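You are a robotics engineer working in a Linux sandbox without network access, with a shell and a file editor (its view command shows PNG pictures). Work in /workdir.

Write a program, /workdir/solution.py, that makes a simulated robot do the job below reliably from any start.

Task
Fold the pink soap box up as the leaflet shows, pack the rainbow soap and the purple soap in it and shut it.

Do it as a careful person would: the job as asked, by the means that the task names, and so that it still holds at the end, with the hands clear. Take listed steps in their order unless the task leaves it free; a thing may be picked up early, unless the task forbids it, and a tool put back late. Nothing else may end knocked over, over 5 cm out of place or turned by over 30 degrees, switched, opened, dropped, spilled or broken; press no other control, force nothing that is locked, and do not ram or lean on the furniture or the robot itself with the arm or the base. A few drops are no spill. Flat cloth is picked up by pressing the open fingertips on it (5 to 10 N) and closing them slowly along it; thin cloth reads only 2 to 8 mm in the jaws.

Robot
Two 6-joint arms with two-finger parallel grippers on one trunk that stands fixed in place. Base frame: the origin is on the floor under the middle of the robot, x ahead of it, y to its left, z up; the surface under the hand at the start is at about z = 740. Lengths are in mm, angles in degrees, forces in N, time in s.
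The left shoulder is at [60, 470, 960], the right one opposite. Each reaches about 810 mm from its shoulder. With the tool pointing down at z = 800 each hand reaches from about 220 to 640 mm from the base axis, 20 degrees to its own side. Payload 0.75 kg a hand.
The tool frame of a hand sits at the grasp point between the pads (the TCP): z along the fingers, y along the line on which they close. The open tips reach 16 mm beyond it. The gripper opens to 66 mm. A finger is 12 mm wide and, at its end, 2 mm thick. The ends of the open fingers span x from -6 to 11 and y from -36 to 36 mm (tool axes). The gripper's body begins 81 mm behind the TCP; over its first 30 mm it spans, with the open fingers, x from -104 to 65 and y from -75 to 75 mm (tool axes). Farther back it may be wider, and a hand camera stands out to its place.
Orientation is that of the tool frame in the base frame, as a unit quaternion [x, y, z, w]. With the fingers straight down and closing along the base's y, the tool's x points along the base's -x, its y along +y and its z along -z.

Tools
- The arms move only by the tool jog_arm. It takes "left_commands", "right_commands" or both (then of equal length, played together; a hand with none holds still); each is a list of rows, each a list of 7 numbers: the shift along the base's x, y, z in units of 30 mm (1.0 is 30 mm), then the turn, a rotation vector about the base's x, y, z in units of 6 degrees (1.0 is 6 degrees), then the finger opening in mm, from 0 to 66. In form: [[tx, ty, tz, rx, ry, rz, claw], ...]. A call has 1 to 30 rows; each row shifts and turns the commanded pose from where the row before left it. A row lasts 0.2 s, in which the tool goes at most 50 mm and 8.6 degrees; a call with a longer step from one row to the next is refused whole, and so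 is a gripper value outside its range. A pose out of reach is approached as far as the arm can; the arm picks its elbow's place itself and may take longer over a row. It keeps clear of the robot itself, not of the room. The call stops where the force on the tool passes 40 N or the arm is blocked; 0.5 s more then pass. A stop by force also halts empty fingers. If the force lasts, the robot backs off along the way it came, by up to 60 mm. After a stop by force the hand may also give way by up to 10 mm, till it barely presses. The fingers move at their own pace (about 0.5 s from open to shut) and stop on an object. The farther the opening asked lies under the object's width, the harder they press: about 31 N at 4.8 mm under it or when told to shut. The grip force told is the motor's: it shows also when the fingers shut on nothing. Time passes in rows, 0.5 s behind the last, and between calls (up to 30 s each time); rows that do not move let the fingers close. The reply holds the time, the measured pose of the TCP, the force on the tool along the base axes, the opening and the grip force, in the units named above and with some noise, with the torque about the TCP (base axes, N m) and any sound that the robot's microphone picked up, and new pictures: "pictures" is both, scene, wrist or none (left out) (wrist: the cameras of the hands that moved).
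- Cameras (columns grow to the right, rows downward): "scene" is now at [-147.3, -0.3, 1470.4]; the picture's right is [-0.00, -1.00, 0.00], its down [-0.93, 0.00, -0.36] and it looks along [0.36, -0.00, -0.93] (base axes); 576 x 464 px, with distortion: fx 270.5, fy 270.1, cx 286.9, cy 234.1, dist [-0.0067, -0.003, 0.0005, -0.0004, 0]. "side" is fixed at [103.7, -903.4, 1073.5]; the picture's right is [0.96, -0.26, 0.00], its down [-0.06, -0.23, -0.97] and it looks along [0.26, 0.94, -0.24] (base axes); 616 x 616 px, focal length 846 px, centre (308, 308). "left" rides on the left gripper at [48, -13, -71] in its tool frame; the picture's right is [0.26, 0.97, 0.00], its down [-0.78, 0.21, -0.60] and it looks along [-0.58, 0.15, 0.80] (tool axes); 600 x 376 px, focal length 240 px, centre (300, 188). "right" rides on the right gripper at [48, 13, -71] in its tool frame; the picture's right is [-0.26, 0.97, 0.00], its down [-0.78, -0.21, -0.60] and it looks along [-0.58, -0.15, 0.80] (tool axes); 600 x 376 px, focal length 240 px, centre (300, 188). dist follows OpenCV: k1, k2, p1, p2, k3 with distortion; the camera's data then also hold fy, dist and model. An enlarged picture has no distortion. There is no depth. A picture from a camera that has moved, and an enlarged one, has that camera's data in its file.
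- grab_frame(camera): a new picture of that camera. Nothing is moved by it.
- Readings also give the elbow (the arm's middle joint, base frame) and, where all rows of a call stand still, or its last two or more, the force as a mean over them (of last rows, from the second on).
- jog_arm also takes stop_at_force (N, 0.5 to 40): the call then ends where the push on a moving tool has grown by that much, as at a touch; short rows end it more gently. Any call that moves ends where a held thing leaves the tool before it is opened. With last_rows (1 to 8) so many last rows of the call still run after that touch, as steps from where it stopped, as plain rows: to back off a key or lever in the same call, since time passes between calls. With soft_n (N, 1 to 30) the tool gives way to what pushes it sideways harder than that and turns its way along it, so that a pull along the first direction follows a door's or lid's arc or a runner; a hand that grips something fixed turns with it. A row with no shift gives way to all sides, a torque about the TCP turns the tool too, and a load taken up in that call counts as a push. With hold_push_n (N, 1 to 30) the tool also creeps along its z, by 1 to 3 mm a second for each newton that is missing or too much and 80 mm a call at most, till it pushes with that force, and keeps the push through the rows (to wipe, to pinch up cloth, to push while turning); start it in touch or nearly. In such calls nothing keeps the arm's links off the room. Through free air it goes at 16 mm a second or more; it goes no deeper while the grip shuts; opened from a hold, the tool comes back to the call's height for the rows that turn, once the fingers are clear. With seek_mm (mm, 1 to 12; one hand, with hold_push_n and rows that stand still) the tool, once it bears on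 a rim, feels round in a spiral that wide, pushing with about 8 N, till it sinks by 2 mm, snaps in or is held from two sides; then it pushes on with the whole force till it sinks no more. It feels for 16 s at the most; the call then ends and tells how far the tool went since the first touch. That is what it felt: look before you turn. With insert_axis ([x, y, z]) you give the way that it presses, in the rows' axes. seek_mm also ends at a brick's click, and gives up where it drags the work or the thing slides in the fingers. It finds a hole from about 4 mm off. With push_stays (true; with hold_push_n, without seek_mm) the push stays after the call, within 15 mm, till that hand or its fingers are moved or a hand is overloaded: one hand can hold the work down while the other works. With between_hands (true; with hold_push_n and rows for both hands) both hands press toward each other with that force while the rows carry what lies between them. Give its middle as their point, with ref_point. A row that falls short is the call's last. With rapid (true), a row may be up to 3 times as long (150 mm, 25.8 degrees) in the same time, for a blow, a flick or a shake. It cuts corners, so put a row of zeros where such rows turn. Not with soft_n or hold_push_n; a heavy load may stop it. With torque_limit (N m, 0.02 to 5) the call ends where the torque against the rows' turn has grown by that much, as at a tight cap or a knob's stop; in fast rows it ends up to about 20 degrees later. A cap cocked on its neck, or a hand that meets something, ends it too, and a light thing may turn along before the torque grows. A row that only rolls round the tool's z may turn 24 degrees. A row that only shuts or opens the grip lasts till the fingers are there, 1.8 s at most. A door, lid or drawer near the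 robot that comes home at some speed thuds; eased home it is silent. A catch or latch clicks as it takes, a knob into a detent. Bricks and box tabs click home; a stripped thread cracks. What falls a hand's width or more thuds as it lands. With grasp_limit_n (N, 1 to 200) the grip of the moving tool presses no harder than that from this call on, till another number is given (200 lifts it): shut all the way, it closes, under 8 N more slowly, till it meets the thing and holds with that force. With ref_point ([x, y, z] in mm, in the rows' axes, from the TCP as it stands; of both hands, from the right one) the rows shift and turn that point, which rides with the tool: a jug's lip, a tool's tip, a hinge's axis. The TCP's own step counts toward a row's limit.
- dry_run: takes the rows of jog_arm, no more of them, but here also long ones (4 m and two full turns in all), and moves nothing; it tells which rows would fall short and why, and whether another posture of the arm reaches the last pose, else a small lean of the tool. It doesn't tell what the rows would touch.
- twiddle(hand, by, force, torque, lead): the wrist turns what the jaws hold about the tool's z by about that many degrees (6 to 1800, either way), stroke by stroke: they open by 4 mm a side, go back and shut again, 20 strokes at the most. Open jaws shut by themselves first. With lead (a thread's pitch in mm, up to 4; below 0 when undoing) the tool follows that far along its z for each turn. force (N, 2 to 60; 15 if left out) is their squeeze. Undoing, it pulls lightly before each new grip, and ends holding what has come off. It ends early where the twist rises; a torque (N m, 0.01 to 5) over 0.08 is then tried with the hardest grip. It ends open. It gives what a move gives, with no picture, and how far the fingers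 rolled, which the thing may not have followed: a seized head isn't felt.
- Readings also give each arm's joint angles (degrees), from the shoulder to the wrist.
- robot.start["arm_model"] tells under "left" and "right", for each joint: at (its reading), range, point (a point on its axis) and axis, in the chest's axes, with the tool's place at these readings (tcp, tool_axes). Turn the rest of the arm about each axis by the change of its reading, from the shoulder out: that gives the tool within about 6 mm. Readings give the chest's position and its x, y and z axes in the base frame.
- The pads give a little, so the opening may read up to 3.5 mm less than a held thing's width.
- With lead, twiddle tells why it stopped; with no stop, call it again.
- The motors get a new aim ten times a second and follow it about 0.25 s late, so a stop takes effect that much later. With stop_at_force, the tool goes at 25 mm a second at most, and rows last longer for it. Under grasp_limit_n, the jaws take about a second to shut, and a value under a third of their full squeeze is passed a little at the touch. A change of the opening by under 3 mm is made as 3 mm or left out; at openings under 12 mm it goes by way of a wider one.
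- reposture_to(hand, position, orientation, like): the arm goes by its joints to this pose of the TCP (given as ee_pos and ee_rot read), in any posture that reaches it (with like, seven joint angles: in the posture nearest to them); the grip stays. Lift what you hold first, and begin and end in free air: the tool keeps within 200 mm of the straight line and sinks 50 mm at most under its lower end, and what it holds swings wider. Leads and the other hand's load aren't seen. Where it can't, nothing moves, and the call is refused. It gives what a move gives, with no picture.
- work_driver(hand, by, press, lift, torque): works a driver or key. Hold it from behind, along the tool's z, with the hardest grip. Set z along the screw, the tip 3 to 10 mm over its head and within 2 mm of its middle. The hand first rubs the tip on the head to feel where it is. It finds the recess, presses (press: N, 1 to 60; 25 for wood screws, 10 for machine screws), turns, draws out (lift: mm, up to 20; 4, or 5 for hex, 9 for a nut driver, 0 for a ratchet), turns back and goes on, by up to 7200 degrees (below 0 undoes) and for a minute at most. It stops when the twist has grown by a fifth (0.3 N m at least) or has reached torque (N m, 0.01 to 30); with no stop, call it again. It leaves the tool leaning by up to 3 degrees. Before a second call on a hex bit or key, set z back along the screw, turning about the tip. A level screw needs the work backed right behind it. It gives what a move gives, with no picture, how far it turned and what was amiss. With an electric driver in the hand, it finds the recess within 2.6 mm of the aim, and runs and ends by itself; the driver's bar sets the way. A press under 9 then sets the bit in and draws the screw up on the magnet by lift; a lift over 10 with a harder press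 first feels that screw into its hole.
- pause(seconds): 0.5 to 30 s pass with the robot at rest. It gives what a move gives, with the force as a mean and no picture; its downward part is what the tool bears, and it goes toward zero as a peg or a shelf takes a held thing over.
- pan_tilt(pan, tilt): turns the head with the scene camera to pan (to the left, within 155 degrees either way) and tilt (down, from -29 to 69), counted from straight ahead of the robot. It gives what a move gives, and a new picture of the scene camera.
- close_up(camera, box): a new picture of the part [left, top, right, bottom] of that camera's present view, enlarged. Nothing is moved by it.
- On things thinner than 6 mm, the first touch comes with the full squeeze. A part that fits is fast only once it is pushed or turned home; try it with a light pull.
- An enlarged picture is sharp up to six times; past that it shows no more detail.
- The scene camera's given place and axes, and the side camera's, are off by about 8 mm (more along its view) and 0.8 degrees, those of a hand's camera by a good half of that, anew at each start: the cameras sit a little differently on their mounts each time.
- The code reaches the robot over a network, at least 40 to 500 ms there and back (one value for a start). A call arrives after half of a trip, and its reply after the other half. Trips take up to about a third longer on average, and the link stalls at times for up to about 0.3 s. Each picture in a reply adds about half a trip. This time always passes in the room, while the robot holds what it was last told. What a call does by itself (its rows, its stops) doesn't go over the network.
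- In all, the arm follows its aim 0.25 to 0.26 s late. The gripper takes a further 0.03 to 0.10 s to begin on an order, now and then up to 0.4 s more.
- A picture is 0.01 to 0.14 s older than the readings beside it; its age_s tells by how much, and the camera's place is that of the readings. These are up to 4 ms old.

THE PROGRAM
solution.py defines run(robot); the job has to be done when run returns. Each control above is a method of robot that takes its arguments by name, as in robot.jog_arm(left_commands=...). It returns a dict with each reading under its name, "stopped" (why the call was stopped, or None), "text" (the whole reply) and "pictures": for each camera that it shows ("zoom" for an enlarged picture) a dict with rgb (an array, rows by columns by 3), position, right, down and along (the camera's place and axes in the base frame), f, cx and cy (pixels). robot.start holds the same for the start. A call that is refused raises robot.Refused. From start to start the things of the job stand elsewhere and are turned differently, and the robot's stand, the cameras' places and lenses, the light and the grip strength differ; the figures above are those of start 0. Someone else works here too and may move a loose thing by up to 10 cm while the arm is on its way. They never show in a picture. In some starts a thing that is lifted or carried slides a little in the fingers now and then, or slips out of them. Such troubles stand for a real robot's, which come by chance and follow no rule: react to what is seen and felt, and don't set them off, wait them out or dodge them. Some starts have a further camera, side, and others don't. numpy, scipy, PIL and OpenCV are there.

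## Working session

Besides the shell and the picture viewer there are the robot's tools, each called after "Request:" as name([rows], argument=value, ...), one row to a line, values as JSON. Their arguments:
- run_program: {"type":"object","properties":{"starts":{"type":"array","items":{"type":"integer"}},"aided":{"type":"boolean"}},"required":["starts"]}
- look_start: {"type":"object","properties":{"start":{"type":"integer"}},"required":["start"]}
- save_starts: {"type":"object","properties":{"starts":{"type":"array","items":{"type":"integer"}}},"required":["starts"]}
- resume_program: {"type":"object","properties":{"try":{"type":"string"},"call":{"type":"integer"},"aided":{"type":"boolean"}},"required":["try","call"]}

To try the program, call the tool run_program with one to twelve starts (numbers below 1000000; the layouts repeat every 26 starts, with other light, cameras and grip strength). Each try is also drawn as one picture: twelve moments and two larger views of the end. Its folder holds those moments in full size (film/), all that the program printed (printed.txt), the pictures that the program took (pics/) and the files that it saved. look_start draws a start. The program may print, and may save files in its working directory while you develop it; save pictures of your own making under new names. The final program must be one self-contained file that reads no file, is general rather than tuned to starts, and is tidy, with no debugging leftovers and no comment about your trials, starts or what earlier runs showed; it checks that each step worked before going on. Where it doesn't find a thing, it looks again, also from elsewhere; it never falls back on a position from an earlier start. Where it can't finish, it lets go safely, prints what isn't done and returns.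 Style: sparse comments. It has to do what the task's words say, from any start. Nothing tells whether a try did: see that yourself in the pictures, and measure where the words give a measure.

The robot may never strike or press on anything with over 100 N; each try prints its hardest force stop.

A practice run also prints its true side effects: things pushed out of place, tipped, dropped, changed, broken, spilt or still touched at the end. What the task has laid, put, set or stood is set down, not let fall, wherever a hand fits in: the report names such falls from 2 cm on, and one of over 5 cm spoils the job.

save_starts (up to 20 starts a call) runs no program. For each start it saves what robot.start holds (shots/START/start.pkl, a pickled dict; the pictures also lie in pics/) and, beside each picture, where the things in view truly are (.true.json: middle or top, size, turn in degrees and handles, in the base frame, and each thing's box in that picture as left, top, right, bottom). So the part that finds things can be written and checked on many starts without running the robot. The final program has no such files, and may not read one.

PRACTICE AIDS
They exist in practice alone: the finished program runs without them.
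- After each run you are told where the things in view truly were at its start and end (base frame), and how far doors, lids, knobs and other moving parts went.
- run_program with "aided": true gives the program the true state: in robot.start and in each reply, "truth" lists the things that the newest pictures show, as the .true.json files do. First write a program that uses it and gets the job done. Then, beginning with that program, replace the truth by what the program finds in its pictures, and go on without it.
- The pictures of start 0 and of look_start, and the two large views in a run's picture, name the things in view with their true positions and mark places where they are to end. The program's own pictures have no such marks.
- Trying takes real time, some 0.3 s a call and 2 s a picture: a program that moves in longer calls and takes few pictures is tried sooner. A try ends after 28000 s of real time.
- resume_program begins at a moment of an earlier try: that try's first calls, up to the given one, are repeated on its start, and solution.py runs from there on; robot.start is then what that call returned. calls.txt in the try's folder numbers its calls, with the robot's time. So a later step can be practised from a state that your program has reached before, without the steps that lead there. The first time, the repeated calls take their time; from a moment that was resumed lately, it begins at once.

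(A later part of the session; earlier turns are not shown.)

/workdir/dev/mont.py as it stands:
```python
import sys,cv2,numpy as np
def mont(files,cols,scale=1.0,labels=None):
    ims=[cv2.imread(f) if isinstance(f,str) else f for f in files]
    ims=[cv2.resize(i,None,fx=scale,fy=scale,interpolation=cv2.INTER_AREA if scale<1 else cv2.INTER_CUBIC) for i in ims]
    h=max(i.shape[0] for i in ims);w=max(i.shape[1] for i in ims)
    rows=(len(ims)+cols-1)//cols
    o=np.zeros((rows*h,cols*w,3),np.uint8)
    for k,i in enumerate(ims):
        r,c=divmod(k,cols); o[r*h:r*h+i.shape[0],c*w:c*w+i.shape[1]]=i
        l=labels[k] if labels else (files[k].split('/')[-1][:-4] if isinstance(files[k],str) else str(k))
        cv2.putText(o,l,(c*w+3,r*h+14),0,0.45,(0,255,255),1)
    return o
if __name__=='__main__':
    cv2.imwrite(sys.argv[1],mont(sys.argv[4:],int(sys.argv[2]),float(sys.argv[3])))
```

View /workdir/dev/m.png

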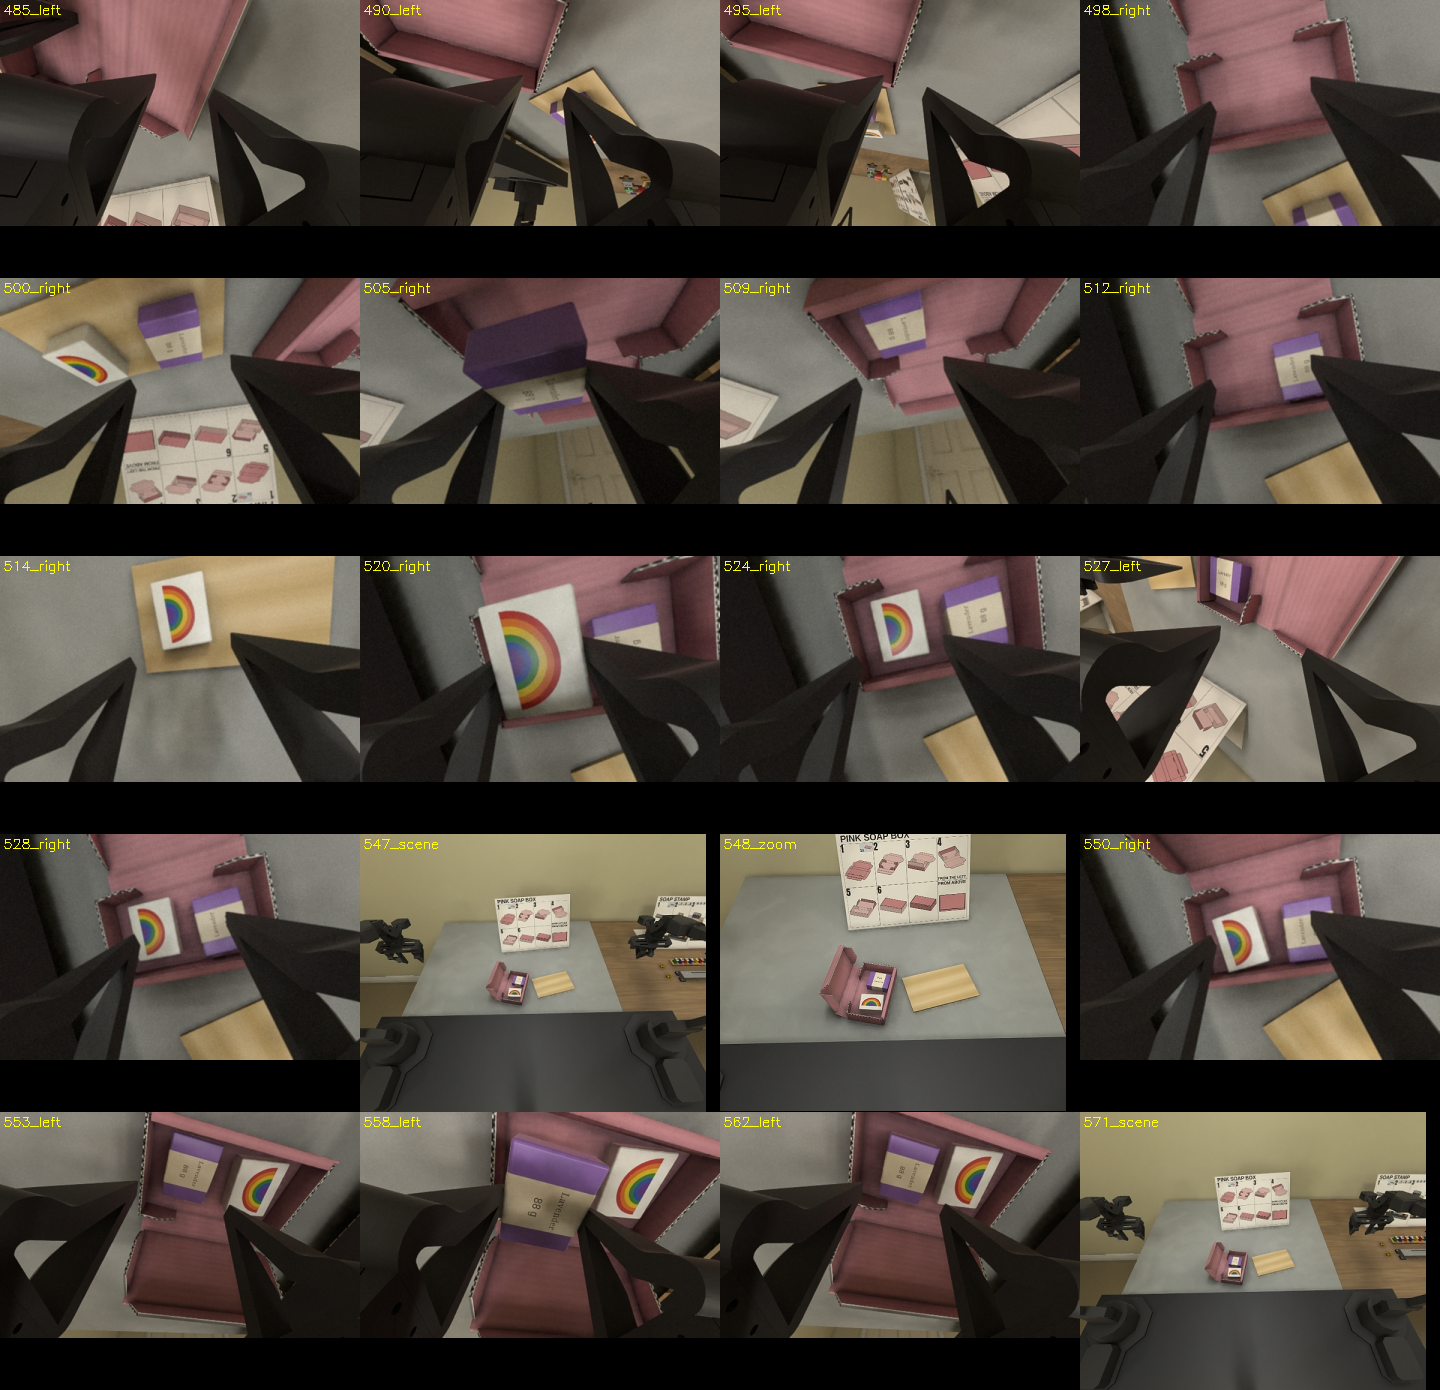

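```bash
cd /workdir && sed -n 1,200p src/f_job.py
```

```text
STEPS = [["left side", "right side"], ["front wall"], ["left lid wing", "right lid wing"], ["lid flap"],
         ["soaps and lid"]]
ROLLS = (90, -90)
SOAP_PLACES = {"rainbow soap": -35, "purple soap": 35}
CARRY_HEIGHT = 48
SOAP_GRIPS = list(product((0, 14, 27), (0, 180)))
# Front wall: way of one finger (outward, up, lean) that bends its top over, and of both fingers that roll it in.
BEND = [(73, 0, 12), (71.5, 8, 8), (70, 15, 3), (66, 23, -4), (60, 27, -8), (51, 29, -6), (38, 29, 3), (26, 27, 10)]
ROLL_IN = [((66, 57), (38, 75)), ((62, 26), (34, 51)), ((42, 21), (16, 50)), ((25, 20), (0, 50)), ((14, 25), (-13, 56)),
           ((7, 28), (-20, 58)), ((4, 29), (-25, 54)), ((4, 28), (-27, 46)), ((3, 24), (-28, 37)), ((3, 20), (-27, 29)),
           ((2, 17), (-24, 22)), ((2, 12), (-21, 15)), ((2, 9), (-19, 11))]
ROCK = [(-4, 0), (-5, 15), (-4, 0), (-5, 15), (-4, -6)]
# Lid flap: outer finger, inner finger, force.
LEVER = [(38, 3, -18, 28, 0, 0), (14, 3, -42, 28, -3, 0), (14, 7, -42, 18, -8, -1), (15, 12, -40, 8, -8, -5),
         (13, 14, -38, 3, -8, -14), (6, 18, -38, 3, -6, -18)]
# Lid: back wall's angle, lid's angle, how far below its edge the leading finger bears, the hand's lean.
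LIFT_LID = [(4, 9, 18, 36), (14, 10, 17, 38), (30, 10, 15, 38), (50, 10, 13, 38), (70, 10, 12, 38),
            (90, 12, 12, 38), (89, 18, 30, 38)]
TIP_LID = [(44, 14, 38, 38), (66, 14, 38, 38), (89, 20, 38, 38), (89, 34, 38, 38), (89, 48, 38, 38), (89, 63, 38, 38)]
LID_IN, LID_SHUT = (89, 78, 38, 30), (89, 91, 36, 22)
# Tucking: way (y, z) of the fingers whose flank takes the flap's edge along, and their force.
TUCK = [(-59, 59, 1, 0), (-54, 54, 3, -2), (-48, 50, 4, -2), (-42, 47, 5, -1)]


def ear_grip(name, angle, flip, rise=0):
    panel = PANELS[name]
    up, out = PANELS[panel.parent].out, panel.out
    axes = turn(cross(out, up), 15) @ np.c_[-flip * out, flip * cross(up, out), -up]
    frame = panel_frames(ORIGIN, {name: angle, panel.parent: 83})[name]
    return frame * Pose(panel.crease + 33 * out + (2.5 + rise) * up, axes)


def front_wall(*angles):
    return dict(zip(("front wall", "wall top", "inner wall"), angles))


def wall_grip(flip, *angles):
    panel, frame = PANELS["inner wall"], panel_frames(ORIGIN, front_wall(*angles))["inner wall"]
    return frame * Pose(panel.crease + 13 * panel.out, np.c_[flip * panel.axis, flip * UP, -panel.out])


def soap_grip(lean, roll):
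    return Pose((0, 0, -12), aim(0, lean, roll))


def approach(pose):
    return pose.shifted(0, 0, 15) * Pose((0, 0, -60))


def soap_place(x, yaw):
    return Pose((x, 5, CARD + SOAP[2]), turn(UP, yaw))


def behind_lid(box, roll):
    return Crease(box, "back wall", roll, 0, lean=36)


def on_lid(crease, wall, lid, below, lean):
    """One finger bears on the lid, the other hangs behind the back wall. Gives pose, opening and the way to push."""
    along, outside = vec(cosd(wall + lid), sind(wall + lid)), vec(sind(wall + lid), -cosd(wall + lid))
    edge = vec(0, CARD / 2) + 36.1 * vec(cosd(wall), sind(wall)) + 94 * along + CARD / 2 * outside
    across, flank = vec(cosd(lean), -sind(lean)), vec(sind(lean - 24), cosd(lean - 24))
    end = edge - below * (flank if flank @ outside < 0 else along) + 2 * across * (across @ outside > 0)
    return *crease.straddle(end + np.clip((end[1] - 12) / sind(lean), 0.01, 64) * across, end), crease.vector(*-outside)


ASIDE = Pose((-50, 0, 0))  # brings the end of the box out from behind the fingers
ON_SOAPS = Pose((0, -8, CARD + SOAP[2] + 2.5), aim(90, 32, 180))
OVER_SOAPS = ON_SOAPS.shifted(0, 0, 60)


def at_front(y, z, roll):
    return Pose((0, y, z), aim(90, 28, roll))


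class Job:
    def __init__(self, robot):
        self.robot, self.rig = robot, Rig(robot)
        self.planner = Planner(self.rig)
        self.box, self.angles, self.soaps, self.packed = flat_pose(350, 100, 0), {}, {}, set()
        self.scene_error, self.done, self.tried, self.states = np.zeros(3), [], [], [{}]
        self.held_at = self.in_hand = None

    # Looking

    def survey(self):
        """Finds the box from the head, in whichever of its possible states explains the picture best, and the soaps."""
        view, fits = self.rig.overview(), []
        view.pose.p -= self.scene_error
        for state in self.states:
            angles = {**self.angles, **state}
            if rough := find_box(view, angles, self.box, 60 if self.angles else 180):
                box, bent, _, _ = fit_box(view, rough, angles, vec(10, 10, 1, 0.1, 0.1, 5), state, (8, 5, 3))
                fits.append((explained(view, box, bent), box, {name: max(0, bent[name]) for name in state}))
        if not fits:
            raise Failed("the box isn't seen")
        if len(fits) > 1: LOG("states", [(f[0], *f[2].values()) for f in fits])  #DEV
        _, box, state = max(fits, key=first)
        self.box = flat_pose(*box.p[:2], box.yaw)
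        self.angles.update(state)
        plane = Pose((400, -50, TABLE + 27))
        seen = {name: soap for name in SOAP_PLACES if (soap := find_soap(view, name, plane, 450))}
        self.soaps.update(seen)
        self.packed = (self.packed - set(seen)) | {name for name in seen if self.lies_right(seen[name])}
        on_table = self.rig.room.on_table if self.done else self.box(card_points({}))
        self.rig.room = Room(view, self.box, self.angles, seen.values(), on_table)
        TRUTH("survey", None, self.box)  #DEV

    def prepare(self):
        self.scene_error = np.zeros(3)
        self.survey()
        before = self.box
        calibrated = calibrate(self.rig, before)
        self.scene_error = before.p - calibrated.p
        self.survey()
        if np.abs(calibrated.to(self.box) * (1, 1, 1, 0, 0, 100)).max() > 6:
            raise Failed("the blank moved while it was measured")
        self.box = calibrated

    def sight(self, arm, states):
        """The box's pose by the hand's camera, and the creases named in the state that fits best; None if none fits."""
        view, fits = self.rig.look(arm), []
        if self.in_hand:
            view.hide_soap(arm.pose * self.in_hand)
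        for state in states:
            if found := track_box(view, self.box, {**self.angles, **state}, state):
                box, angles = found
                measured = {name: max(0, angles[name]) for name in state}
                fits.append((explained(view, box, angles), flat_pose(*box.p[:2], box.yaw), measured))
        box, angles = max(fits, key=first)[1:] if fits else (self.box, states[0]); LOG("locate", arm.name, FITS[-2:], self.box.to(box)[:2], angles, [(f[0], *f[2].values()) for f in fits] if len(fits) > 1 else ""); TRUTH("", None, box); KEEP(view, box, {**self.angles, **angles})  #DEV
        return max(fits, key=first)[1:] if fits else None

    def locate(self, arm, *states):
        states = states or [{}]
        found, here = self.sight(arm, states), arm.target
        if found is None:
            self.rig.move(arm, here.shifted(0, 0, 55))
            found = self.sight(arm, states)
            self.rig.move(arm, here)
        if found is None:
            self.angles.update(states[0])
            raise Failed("the box isn't where it was expected")
        self.box, angles = found
        self.angles.update(angles)

    # Holding and moving the box

    def hold(self, arm, hold):
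        if self.held_at is None:
            self.rig.travel(arm, self.box * hold.shifted(0, 0, 70), claw=40)
            seen, before = self.sight(arm, [{}]), self.box
            if not seen or np.linalg.norm(seen[0].p - before.p) > 14:
                self.locate(self.rig.other(arm))
                if np.linalg.norm(self.box.p - before.p) > 10:
                    raise Failed("the box has moved")
                seen = [self.box]
            pose = seen[0] * hold
        elif np.allclose(self.held_at.p, hold.p):
            return
        else:
            pose = arm.target.shifted(self.box.R @ (hold.p - self.held_at.p))
            self.let_go(arm, 20)
        self.rig.move(arm, pose.shifted(0, 0, 15), speed=15, claw=0, free=True)
        self.held_at = hold
        self.rig.press(arm, pose)

    def let_go(self, arm, rise=70):
        pose, self.held_at = arm.target, None
        rows = arm.stay(3, load=NO_FORCE) + arm.rows([pose.shifted(0, 0, 8), pose.shifted(0, 0, rise)], 20)
        self.rig.send({arm: rows})

    def set_to(self, arm, hover, opening, hold, *creases):
        """Brings the worker over its work and the helper down on the box. Measures creases that were begun before."""
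        self.rig.travel(arm, self.box * hover, claw=opening)
        if self.held_at is None:
            self.locate(arm, {name: self.angles[name] for name in creases if name in self.angles})
        self.hold(self.rig.other(arm), hold)
        self.locate(arm)

    def drag(self, handle, path):
        rig, arms = self.rig, handle.arms
        if len(arms) == 1:
            rig.park(rig.other(arms[0]))
        # The fingers creep on the card, so a turn is made in short legs.
        for leg in np.array_split(np.arange(1, len(path)), (len(path) + 2) // 4 if handle.turns else 1):
            for arm, pose in zip(arms, handle.poses(self.box, 65)):
                rig.travel(arm, pose, claw=30)
            self.locate(arms[0])
            if np.linalg.norm(self.box.p - path[leg[0] - 1].p) > 25:
                return
            rig.move_together(arms, [handle.poses(self.box, 10)], 15)
            rig.move_together(arms, [handle.poses(self.box)], 3, DRAG_FORCE)
            rig.move_together(arms, [handle.poses(path[k]) for k in leg], 10)
            LOG("dragged", [arm.pose.p - arm.target.p for arm in arms], (*path[leg[-1]].p[:2], path[leg[-1]].yaw))  #DEV
            rig.move_together(arms, [handle.poses(path[leg[-1]], height) for height in (4, 65)], 15, NO_FORCE)
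            self.survey()

    def carry(self, grip, path):
```

```bash
cd /workdir && sed -n 495,830p src/f_job.py; cat src/g_run.py
```

```text
        if not clicks:
            raise Failed("the tabs didn't click")
        return clicks

    def flap_stage(self, name):
        lid = lambda box, roll: Crease(box, "back wall", roll, 40, length=156.6)
        flap = lambda box, roll: Crease(box, name, roll, 40)
        ways = {}
        for roll in ROLLS:
            crease = lid(ORIGIN, roll)
            ways[roll] = [(crease.pose(168, 70), 40, NO_FORCE), (crease.pose(165, 0), 40, crease.vector(-9, 3)),
                          (crease.pose(112, 96), 40, crease.vector(-8, -5)),
                          *[(*flap(ORIGIN, roll).straddle(step[:2], step[2:4]), crease.vector(*step[4:]))
                            for step in LEVER[1::2]]]

        def perform(arm, chosen):
            (roll, hold), = chosen
            self.set_to(arm, ways[roll][0][0], 40, hold, name)
            reach = 4.0
            for _ in range(4):
                if self.angles.setdefault(name, 0) < 25:
                    self.pry(arm, lid(self.box, roll), 9, 125, 50)
                self.lever_flap(arm, flap(self.box, roll), reach)
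                self.angles.update({"back wall": 6, "lid": 8})
                self.locate(arm, {name: 58})
                if self.angles[name] > 54:
                    return
                reach -= min(5, (60 - self.angles[name]) / 2)
            raise Failed("the lid flap doesn't stay up")

        return Stage(name, [Part(ways, product((0, -22, 22), (15, 5, 25)))], {name: 60}, perform)

    def lever_flap(self, arm, crease, reach):
        """One finger presses the lid down while the other bends the flap up behind it."""
        rig, again = self.rig, self.angles["lid flap"] >= 25
        steps = np.array([(26, 45, -36, 45, 0, 0), (24, 14, -38, 10, 0, 0), *LEVER[-2:]] if again else LEVER, float)
        steps = np.r_[steps, [(reach, 20, -38, 3, -4, -18)]]
        pose, opening = crease.straddle(steps[0, :2], steps[0, 2:4])
        rig.move(arm, pose, speed=8, claw=opening)
        for a, b in zip(steps, steps[1:]):
            rows = []
            for step in np.linspace(a, b, int(np.abs(a - b)[:4].max() / 4) + 2)[1:]:
                pose, opening = crease.straddle(step[:2], step[2:4])
                rows += arm.rows([pose], 10, claw=opening, load=crease.vector(*step[4:]))
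            with suppress(Slipped):
                rig.send({arm: rows})
            LOG("lever", b[:4], crease.out @ (arm.pose.p - pose.p), arm.pose.p[2] - pose.p[2], arm.width - opening); TRUTH("", arm.name)  #DEV
        self.robot.pause(seconds=4)
        rig.move(arm, arm.target.shifted(0, 0, 15), crease.pose(0, 70), speed=10, claw=40, load=NO_FORCE)

    # Packing and shutting

    def choose_grip(self, name):
        """The easiest arm and grip for a soap, with the hand's poses for taking and for laying it."""
        options = []
        for arm, (lean, roll), half_turn, yaw in product(self.rig.arms, SOAP_GRIPS, (0, 180), (90, -90)):
            grip = Pose((0, 0, 0), turn(UP, half_turn)) * soap_grip(lean, roll)
            place = soap_place(SOAP_PLACES[name], yaw) * soap_grip(lean, roll)
            take = self.soaps[name] * grip
            way = take.to(self.box * place)
            poses = approach(take), *(take.step(k * way).shifted(0, 0, 45) for k in np.linspace(0, 1, 7))
            keys = [(pose.shifted(0, 0, -TABLE), 66, NO_FORCE) for pose in poses]
            turning = np.linalg.norm(way[3:])
            if turning < 2.7:
                effort = self.planner.hardest(arm, np.zeros((1, 3)), keys, 1.3)[0]
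                effort += 0.3 * (self.tried.count((name, lean, roll)) // 2)
                options.append((effort + turning / 30 + lean / (700 if roll else 150), lean, roll, arm, grip, place))
        cost, lean, roll, *choice = min(options, key=first)
        self.tried.append((name, lean, roll))
        if not np.isfinite(cost):
            raise Failed(f"the {name} is out of reach")
        LOG("grip", cost, choice[0].name, np.degrees(np.arccos(-choice[1].R[2, 2])), np.degrees((self.soaps[name] * choice[1]).to(self.box * choice[2])[5]))  #DEV
        return choice

    def pack(self, name):
        rig = self.rig
        if name not in self.soaps:
            raise Failed(f"the {name} isn't seen")
        arm, grip, place = self.choose_grip(name)
        rig.park(rig.other(arm))
        for _ in range(3):
            rig.travel(arm, approach(self.soaps[name] * grip), claw=66)
            before, found = self.soaps[name], find_soap(rig.look(arm), name, self.soaps[name], 110)
            if found is None:
                raise Failed(f"the {name} isn't where it was seen")
            if abs(wrap(found.yaw - before.yaw)) > 90:
                found = found * Pose((0, 0, 0), turn(UP, 180))
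            self.soaps[name] = found
            if np.linalg.norm(found.p - before.p) < 20:
                break
        SOAPLOG(name, found)  #DEV
        take = self.soaps[name] * grip
        rig.move(arm, take.shifted(0, 0, 25), speed=15, free=True)
        rig.send({arm: arm.rows([take], 5) + arm.stay(4, claw=0)})
        LOG("soap grip", arm.width)  #DEV
        if not 45 < arm.width < 54:
            raise Failed(f"the hand missed the {name}")
        self.in_hand = grip.inv()
        rig.move(arm, take.shifted(0, 0, CARRY_HEIGHT), speed=15, free=True)
        try:
            self.bring(arm, place)
        except Slipped:
            raise
        except Failed:
            rig.move(arm, take.shifted(0, 0, CARRY_HEIGHT))
            self.lay(arm, take)
            raise
        self.lay(arm, self.box * place)
        found = find_soap(rig.look(arm), name, self.box * place * grip.inv(), 30)
        SOAPLOG(name, found)  #DEV
        if not (found and self.lies_right(found)):
            raise Failed(f"the {name} doesn't lie right in the box")
        self.packed.add(name)

    def bring(self, arm, place):
        """Carries the soap level to its place over the box, and looks whether the box is still there."""
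        for _ in range(3):
            before = self.box
            self.rig.move(arm, (before * place).shifted(0, 0, CARRY_HEIGHT), free=True)
            if arm.width < 45:
                raise Slipped("the soap slipped")
            self.locate(arm)
            if np.linalg.norm(self.box.p - before.p) < 12:
                return
        raise Failed("the box keeps moving")

    def lay(self, arm, pose):
        self.rig.move(arm, pose.shifted(0, 0, 42), pose.shifted(0, 0, 8), speed=8)
        self.rig.move(arm, pose.shifted(0, 0, -3), speed=4, load=-3 * UP)
        clear = pose.shifted(0, 0, 25)
        self.rig.send({arm: arm.stay(2, claw=57, load=NO_FORCE) + arm.rows([clear, clear * Pose((0, 0, -50))], 10)})
        self.in_hand = None

    def lies_right(self, soap):
        corners = (self.box.inv() * soap)(list(product((-32, 32), (-25, 25), [0])))
        return (np.abs(corners[:, :2] - (0, 5)) < (73, 43)).all()

    def push_lid(self, arm, crease, steps, force):
        rows = []
        for a, b in zip(steps, steps[1:]):
            for step in np.linspace(a, b, 5)[1:]:
                pose, opening, inward = on_lid(crease, *step)
                rows += arm.rows([pose], 6, opening, force * (inward - crease.out * (b[0] < 35)))
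        self.rig.send({arm: rows})
        LOG("lid", steps[-1], self.box.R.T @ (arm.pose.p - pose.p), arm.width); TRUTH("", arm.name)  #DEV

    def raise_lid(self, front, back, crease):
        """The back hand pushes the lid up till it stays half open. The front hand holds the box down by the soaps."""
        rig, pressing = self.rig, self.box * ON_SOAPS
        rig.move(front, pressing.shifted(0, 0, 15), free=True)
        rig.send({front: front.rows([pressing], 4) + front.stay(4, load=-18 * UP)})
        rig.move(back, crease.pose(165, 80), crease.pose(158, 14), claw=0, free=True)
        rig.move(back, crease.pose(145, 4), crease.pose(125, 4), speed=4, load=crease.vector(-3, 0))
        self.push_lid(back, crease, LIFT_LID, 3)
        self.robot.pause(seconds=3)
        self.push_lid(back, crease, [LIFT_LID[-1], TIP_LID[0]], 0)
        away = [pressing.shifted(0, 0, 8), pressing.shifted(0, 0, 35)]
        rig.send({front: front.stay(3, load=NO_FORCE) + front.rows(away, 8)})

    def tip_lid(self, front, back, crease, roll):
        """The back hand brings the lid most of the way down, while the front hand keeps the box from sliding."""
        at = lambda y, z: self.box * at_front(y, z, roll)
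        self.rig.move(front, at(-72, 65), at(-68, 25), speed=12, claw=0, free=True)
        self.rig.move(front, at(-55, 25), speed=4)
        self.push_lid(back, crease, TIP_LID, 4)

    def tuck(self, front, back, crease, roll):
        """The front hand bends the flap in past the wall, and the back hand lowers the lid."""
        rig, rearward = self.rig, self.box.R[:, 1]
        at = lambda y, z: self.box * at_front(y, z, roll)
        rig.move(front, at(-66, 28), speed=6)
        for further in (0, 3, 6):
            rig.move(front, at(-69, 65), speed=6, free=True)
            rig.move(front, at(-65, 61), speed=3, free=True)
            for y, z, push, lift in TUCK:
                rig.move(front, at(y + further * (y > -45), z), speed=3, load=push * rearward + lift * UP)
                LOG("tuck", self.box.inv()(front.pose.p)[1:], self.box.R.T @ (back.pose.p - back.target.p)); TRUTH("", front.name)  #DEV
            rig.urge(front, rearward, 1)
            rig.move(front, load=front.load + 4 * UP)
            LOG("urged", self.box.inv()(front.pose.p)[1:]); TRUTH("", front.name)  #DEV
            self.push_lid(back, crease, [TIP_LID[-1], LID_IN], 10)
            rig.urge(back, -UP, 3)
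            LOG("sink", back.pose.p[2] - back.target.p[2], self.box.inv()(front.pose.p)[1:], back.force); TRUTH("", front.name)  #DEV
            rig.move(front, at(-52, 48), speed=2, load=NO_FORCE)
            rig.move(front, at(-66, 52), speed=5)
            LOG("off", self.box.R.T @ (back.pose.p - back.target.p)); TRUTH("", front.name)  #DEV
            if rig.urge(back, -UP, 1) < 1:
                return
            self.push_lid(back, crease, [LID_IN, TIP_LID[-1]], 2)
        raise Failed("the flap doesn't go in")

    def shut(self, front, roll, back_roll):
        rig, back = self.rig, self.rig.other(front)
        stations = {front: self.box * OVER_SOAPS, back: behind_lid(self.box, back_roll).pose(90, 125) * ASIDE}
        for arm in sorted(stations, key=lambda arm: np.linalg.norm(arm.target.p - self.box.p)):
            rig.travel(arm, stations[arm], claw=60)
        self.locate(back, {name: self.angles[name] for name in ("back wall", "lid") if self.angles["back wall"] > 15})
        crease, swing = behind_lid(self.box, back_roll), self.angles["back wall"] + self.angles["lid"]
        if swing < 160:
            self.locate(front)
            if swing < 60:
                self.raise_lid(front, back, crease)
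            else:
                rig.move(back, on_lid(crease, *TIP_LID[0])[0], free=True)
            self.tip_lid(front, back, crease, roll)
            self.tuck(front, back, crease, roll)
        rig.move(front, self.box * at_front(-110, 90, roll))
        if swing >= 160:
            rig.move(back, on_lid(crease, *LID_IN)[0].shifted(crease.vector(12, 30)), free=True)
        self.push_lid(back, crease, [LID_IN, LID_SHUT], 12)
        short = rig.urge(back, -UP, 0)
        LOG("pressed", short, back.force); TRUTH("", front.name)  #DEV
        self.robot.pause(seconds=5)
        away = [back.target.shifted(crease.vector(*place)) for place in ((6, 10), (20, 80))]
        rig.move(back, *away, speed=8, load=NO_FORCE)
        if short > 5:
            raise Failed("the lid doesn't go down")

    def packing_stage(self, name):
        places = {(grip, yaw): [(soap_place(x, yaw) * soap_grip(*grip), 57, NO_FORCE) for x in SOAP_PLACES.values()]
                  for grip, yaw in product(SOAP_GRIPS, (90, -90))}
        tucks = {roll: [(OVER_SOAPS, 60, NO_FORCE), (ON_SOAPS, 60, -18 * UP), (at_front(-70, 25, roll), 0, NO_FORCE),
                        (at_front(-40, 45, roll), 0, vec(0, 10, 0))] for roll in ROLLS}
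        pushes = {}
        for roll in ROLLS:
            crease = behind_lid(ORIGIN, roll)
            pushes[roll] = [(crease.pose(90, 125) * ASIDE, 64, NO_FORCE), (crease.pose(165, 80), 0, NO_FORCE),
                            (crease.pose(145, 4), 0, NO_FORCE)]
            for step in (*LIFT_LID[1::2], TIP_LID[-1], LID_SHUT):
                pose, opening, inward = on_lid(crease, *step)
                pushes[roll].append((pose, opening, 8 * inward))
        nearer = "right" if sum(soap.p[1] - self.box.p[1] for soap in self.soaps.values()) <= 0 else "left"
        states = [{"back wall": wall, "lid": lid}
                  for wall, lid in ((5, 10), (28, 14), (52, 20), (52, 42), (85, 84), (87, 96))]

        def perform(arm, ways):
            for soap in sorted(set(SOAP_PLACES) - self.packed):
                self.rig.travel(arm, self.box * OVER_SOAPS, claw=66)
                self.locate(arm)
                self.pack(soap)
            CHECK("packed", self)  #DEV
            self.shut(arm, ways[1][0], ways[2][0])
            self.robot.pause(seconds=5)
            self.survey()
            if self.angles["back wall"] + self.angles["lid"] < 171:
                raise Failed("the lid doesn't stay shut")

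        return Stage(name, [Part(places), Part(tucks), Part(pushes, by_helper=True)], {}, perform, states, [nearer])

    # The whole

    def withdraw(self):
        """Lets go of whatever is held or pressed, and rises clear."""
        for arm in sorted(self.rig.arms, key=lambda arm: arm.load[2] < -10):
            arm.give_in()
            pose, opening = arm.pose, min(66, arm.width + 12) if arm.width > 0.9 else 0
            with suppress(Failed, self.robot.Refused):
                rows = arm.stay(3, claw=opening)
                if pose.p[2] < TABLE + 90:
                    rows += arm.rows([pose * Pose((0, 0, -15)), (pose * Pose((0, 0, -40))).shifted(0, 0, 40)], 10)
                self.rig.send({arm: rows})
        self.held_at = self.in_hand = None

    def persist(self, action):
        for tries_left in range(5, -1, -1):
            try:
                if tries_left < 5:
                    self.survey()
                return action()
            except (Failed, self.robot.Refused, ValueError, cv2.error) as trouble:
                if not isinstance(trouble, Failed): LOG("ODD", traceback.format_exc()[-700:])  #DEV
                LOG("TROUBLE", str(trouble)[:200]); TRUTH("", "left"); GIVE_UP()  #DEV
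                self.withdraw()
                if not tries_left:
                    raise Failed(str(trouble)) from None

    def advance(self, stages):
        """Slides the box to where one of the stages is easy, and does that one."""
        for slides in range(8):
            stage, choice, slide = self.planner.plan(stages, self.box, self.angles, 0.05 * slides)
            if choice:
                worker = choice[0]
                helper = self.rig.other(worker)
                self.rig.park(helper)
                self.states = stage.states
                stage.perform(*choice)
                self.states = [{}]
                self.rig.park(worker)
                if self.held_at:
                    self.let_go(helper)
                return stage
            LOG("slide", slide[0].label, [(*b.p[:2], b.yaw) for b in slide[1][::len(slide[1]) - 1]], len(slide[1]))  #DEV
            (self.carry if isinstance(slide[0], Grip) else self.drag)(*slide)
        raise Failed(f"the box can't be brought into place for the {stage.name}")

    def assemble(self):
        makers = self.side_stage, self.front_stage, self.wing_stage, self.flap_stage, self.packing_stage
        for names, stage_for in zip(STEPS, makers):
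            while left := [name for name in names if name not in self.done]:
                self.done.append(self.persist(lambda: self.advance([stage_for(name) for name in left])).name)
                CHECK(self.done[-1].replace(" ", "_"), self)  #DEV

    def work(self):
        if self.done: return self.assemble()  #DEV
        self.persist(self.prepare)
        self.done.append("measuring")
        CHECK("ready", self)  #DEV
        self.assemble()


def run(robot):
    job = Job(robot)
    try:
        job.work()
    except Failed as trouble:
        left = [name for names in STEPS for name in names if name not in job.done]
        print(f"Stopped: {trouble}. Not done: {', '.join(left)}.")
    for arm in job.rig.arms:
        with suppress(Failed, robot.Refused):
            job.rig.park(arm)
```

```bash
cd /workdir && ls runs/104_start382 runs/104_start382/film; P=runs/104_start382/pics; python3 dev/mont.py dev/m.png 2 1.2 $P/524_right.png $P/527_left.png $P/528_right.png $P/548_zoom.png $P/550_right.png $P/553_left.png
```

```text
runs/104_start382:
calls.txt
film
film.png
pics
printed.txt
solution.py

runs/104_start382/film:
00_0s.png
01_54s.png
02_123s.png
03_190s.png
04_262s.png
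05_423s.png
06_593s.png
07_861s.png
08_1008s.png
09_1196s.png
10_1370s.png
11_1491s.png
```

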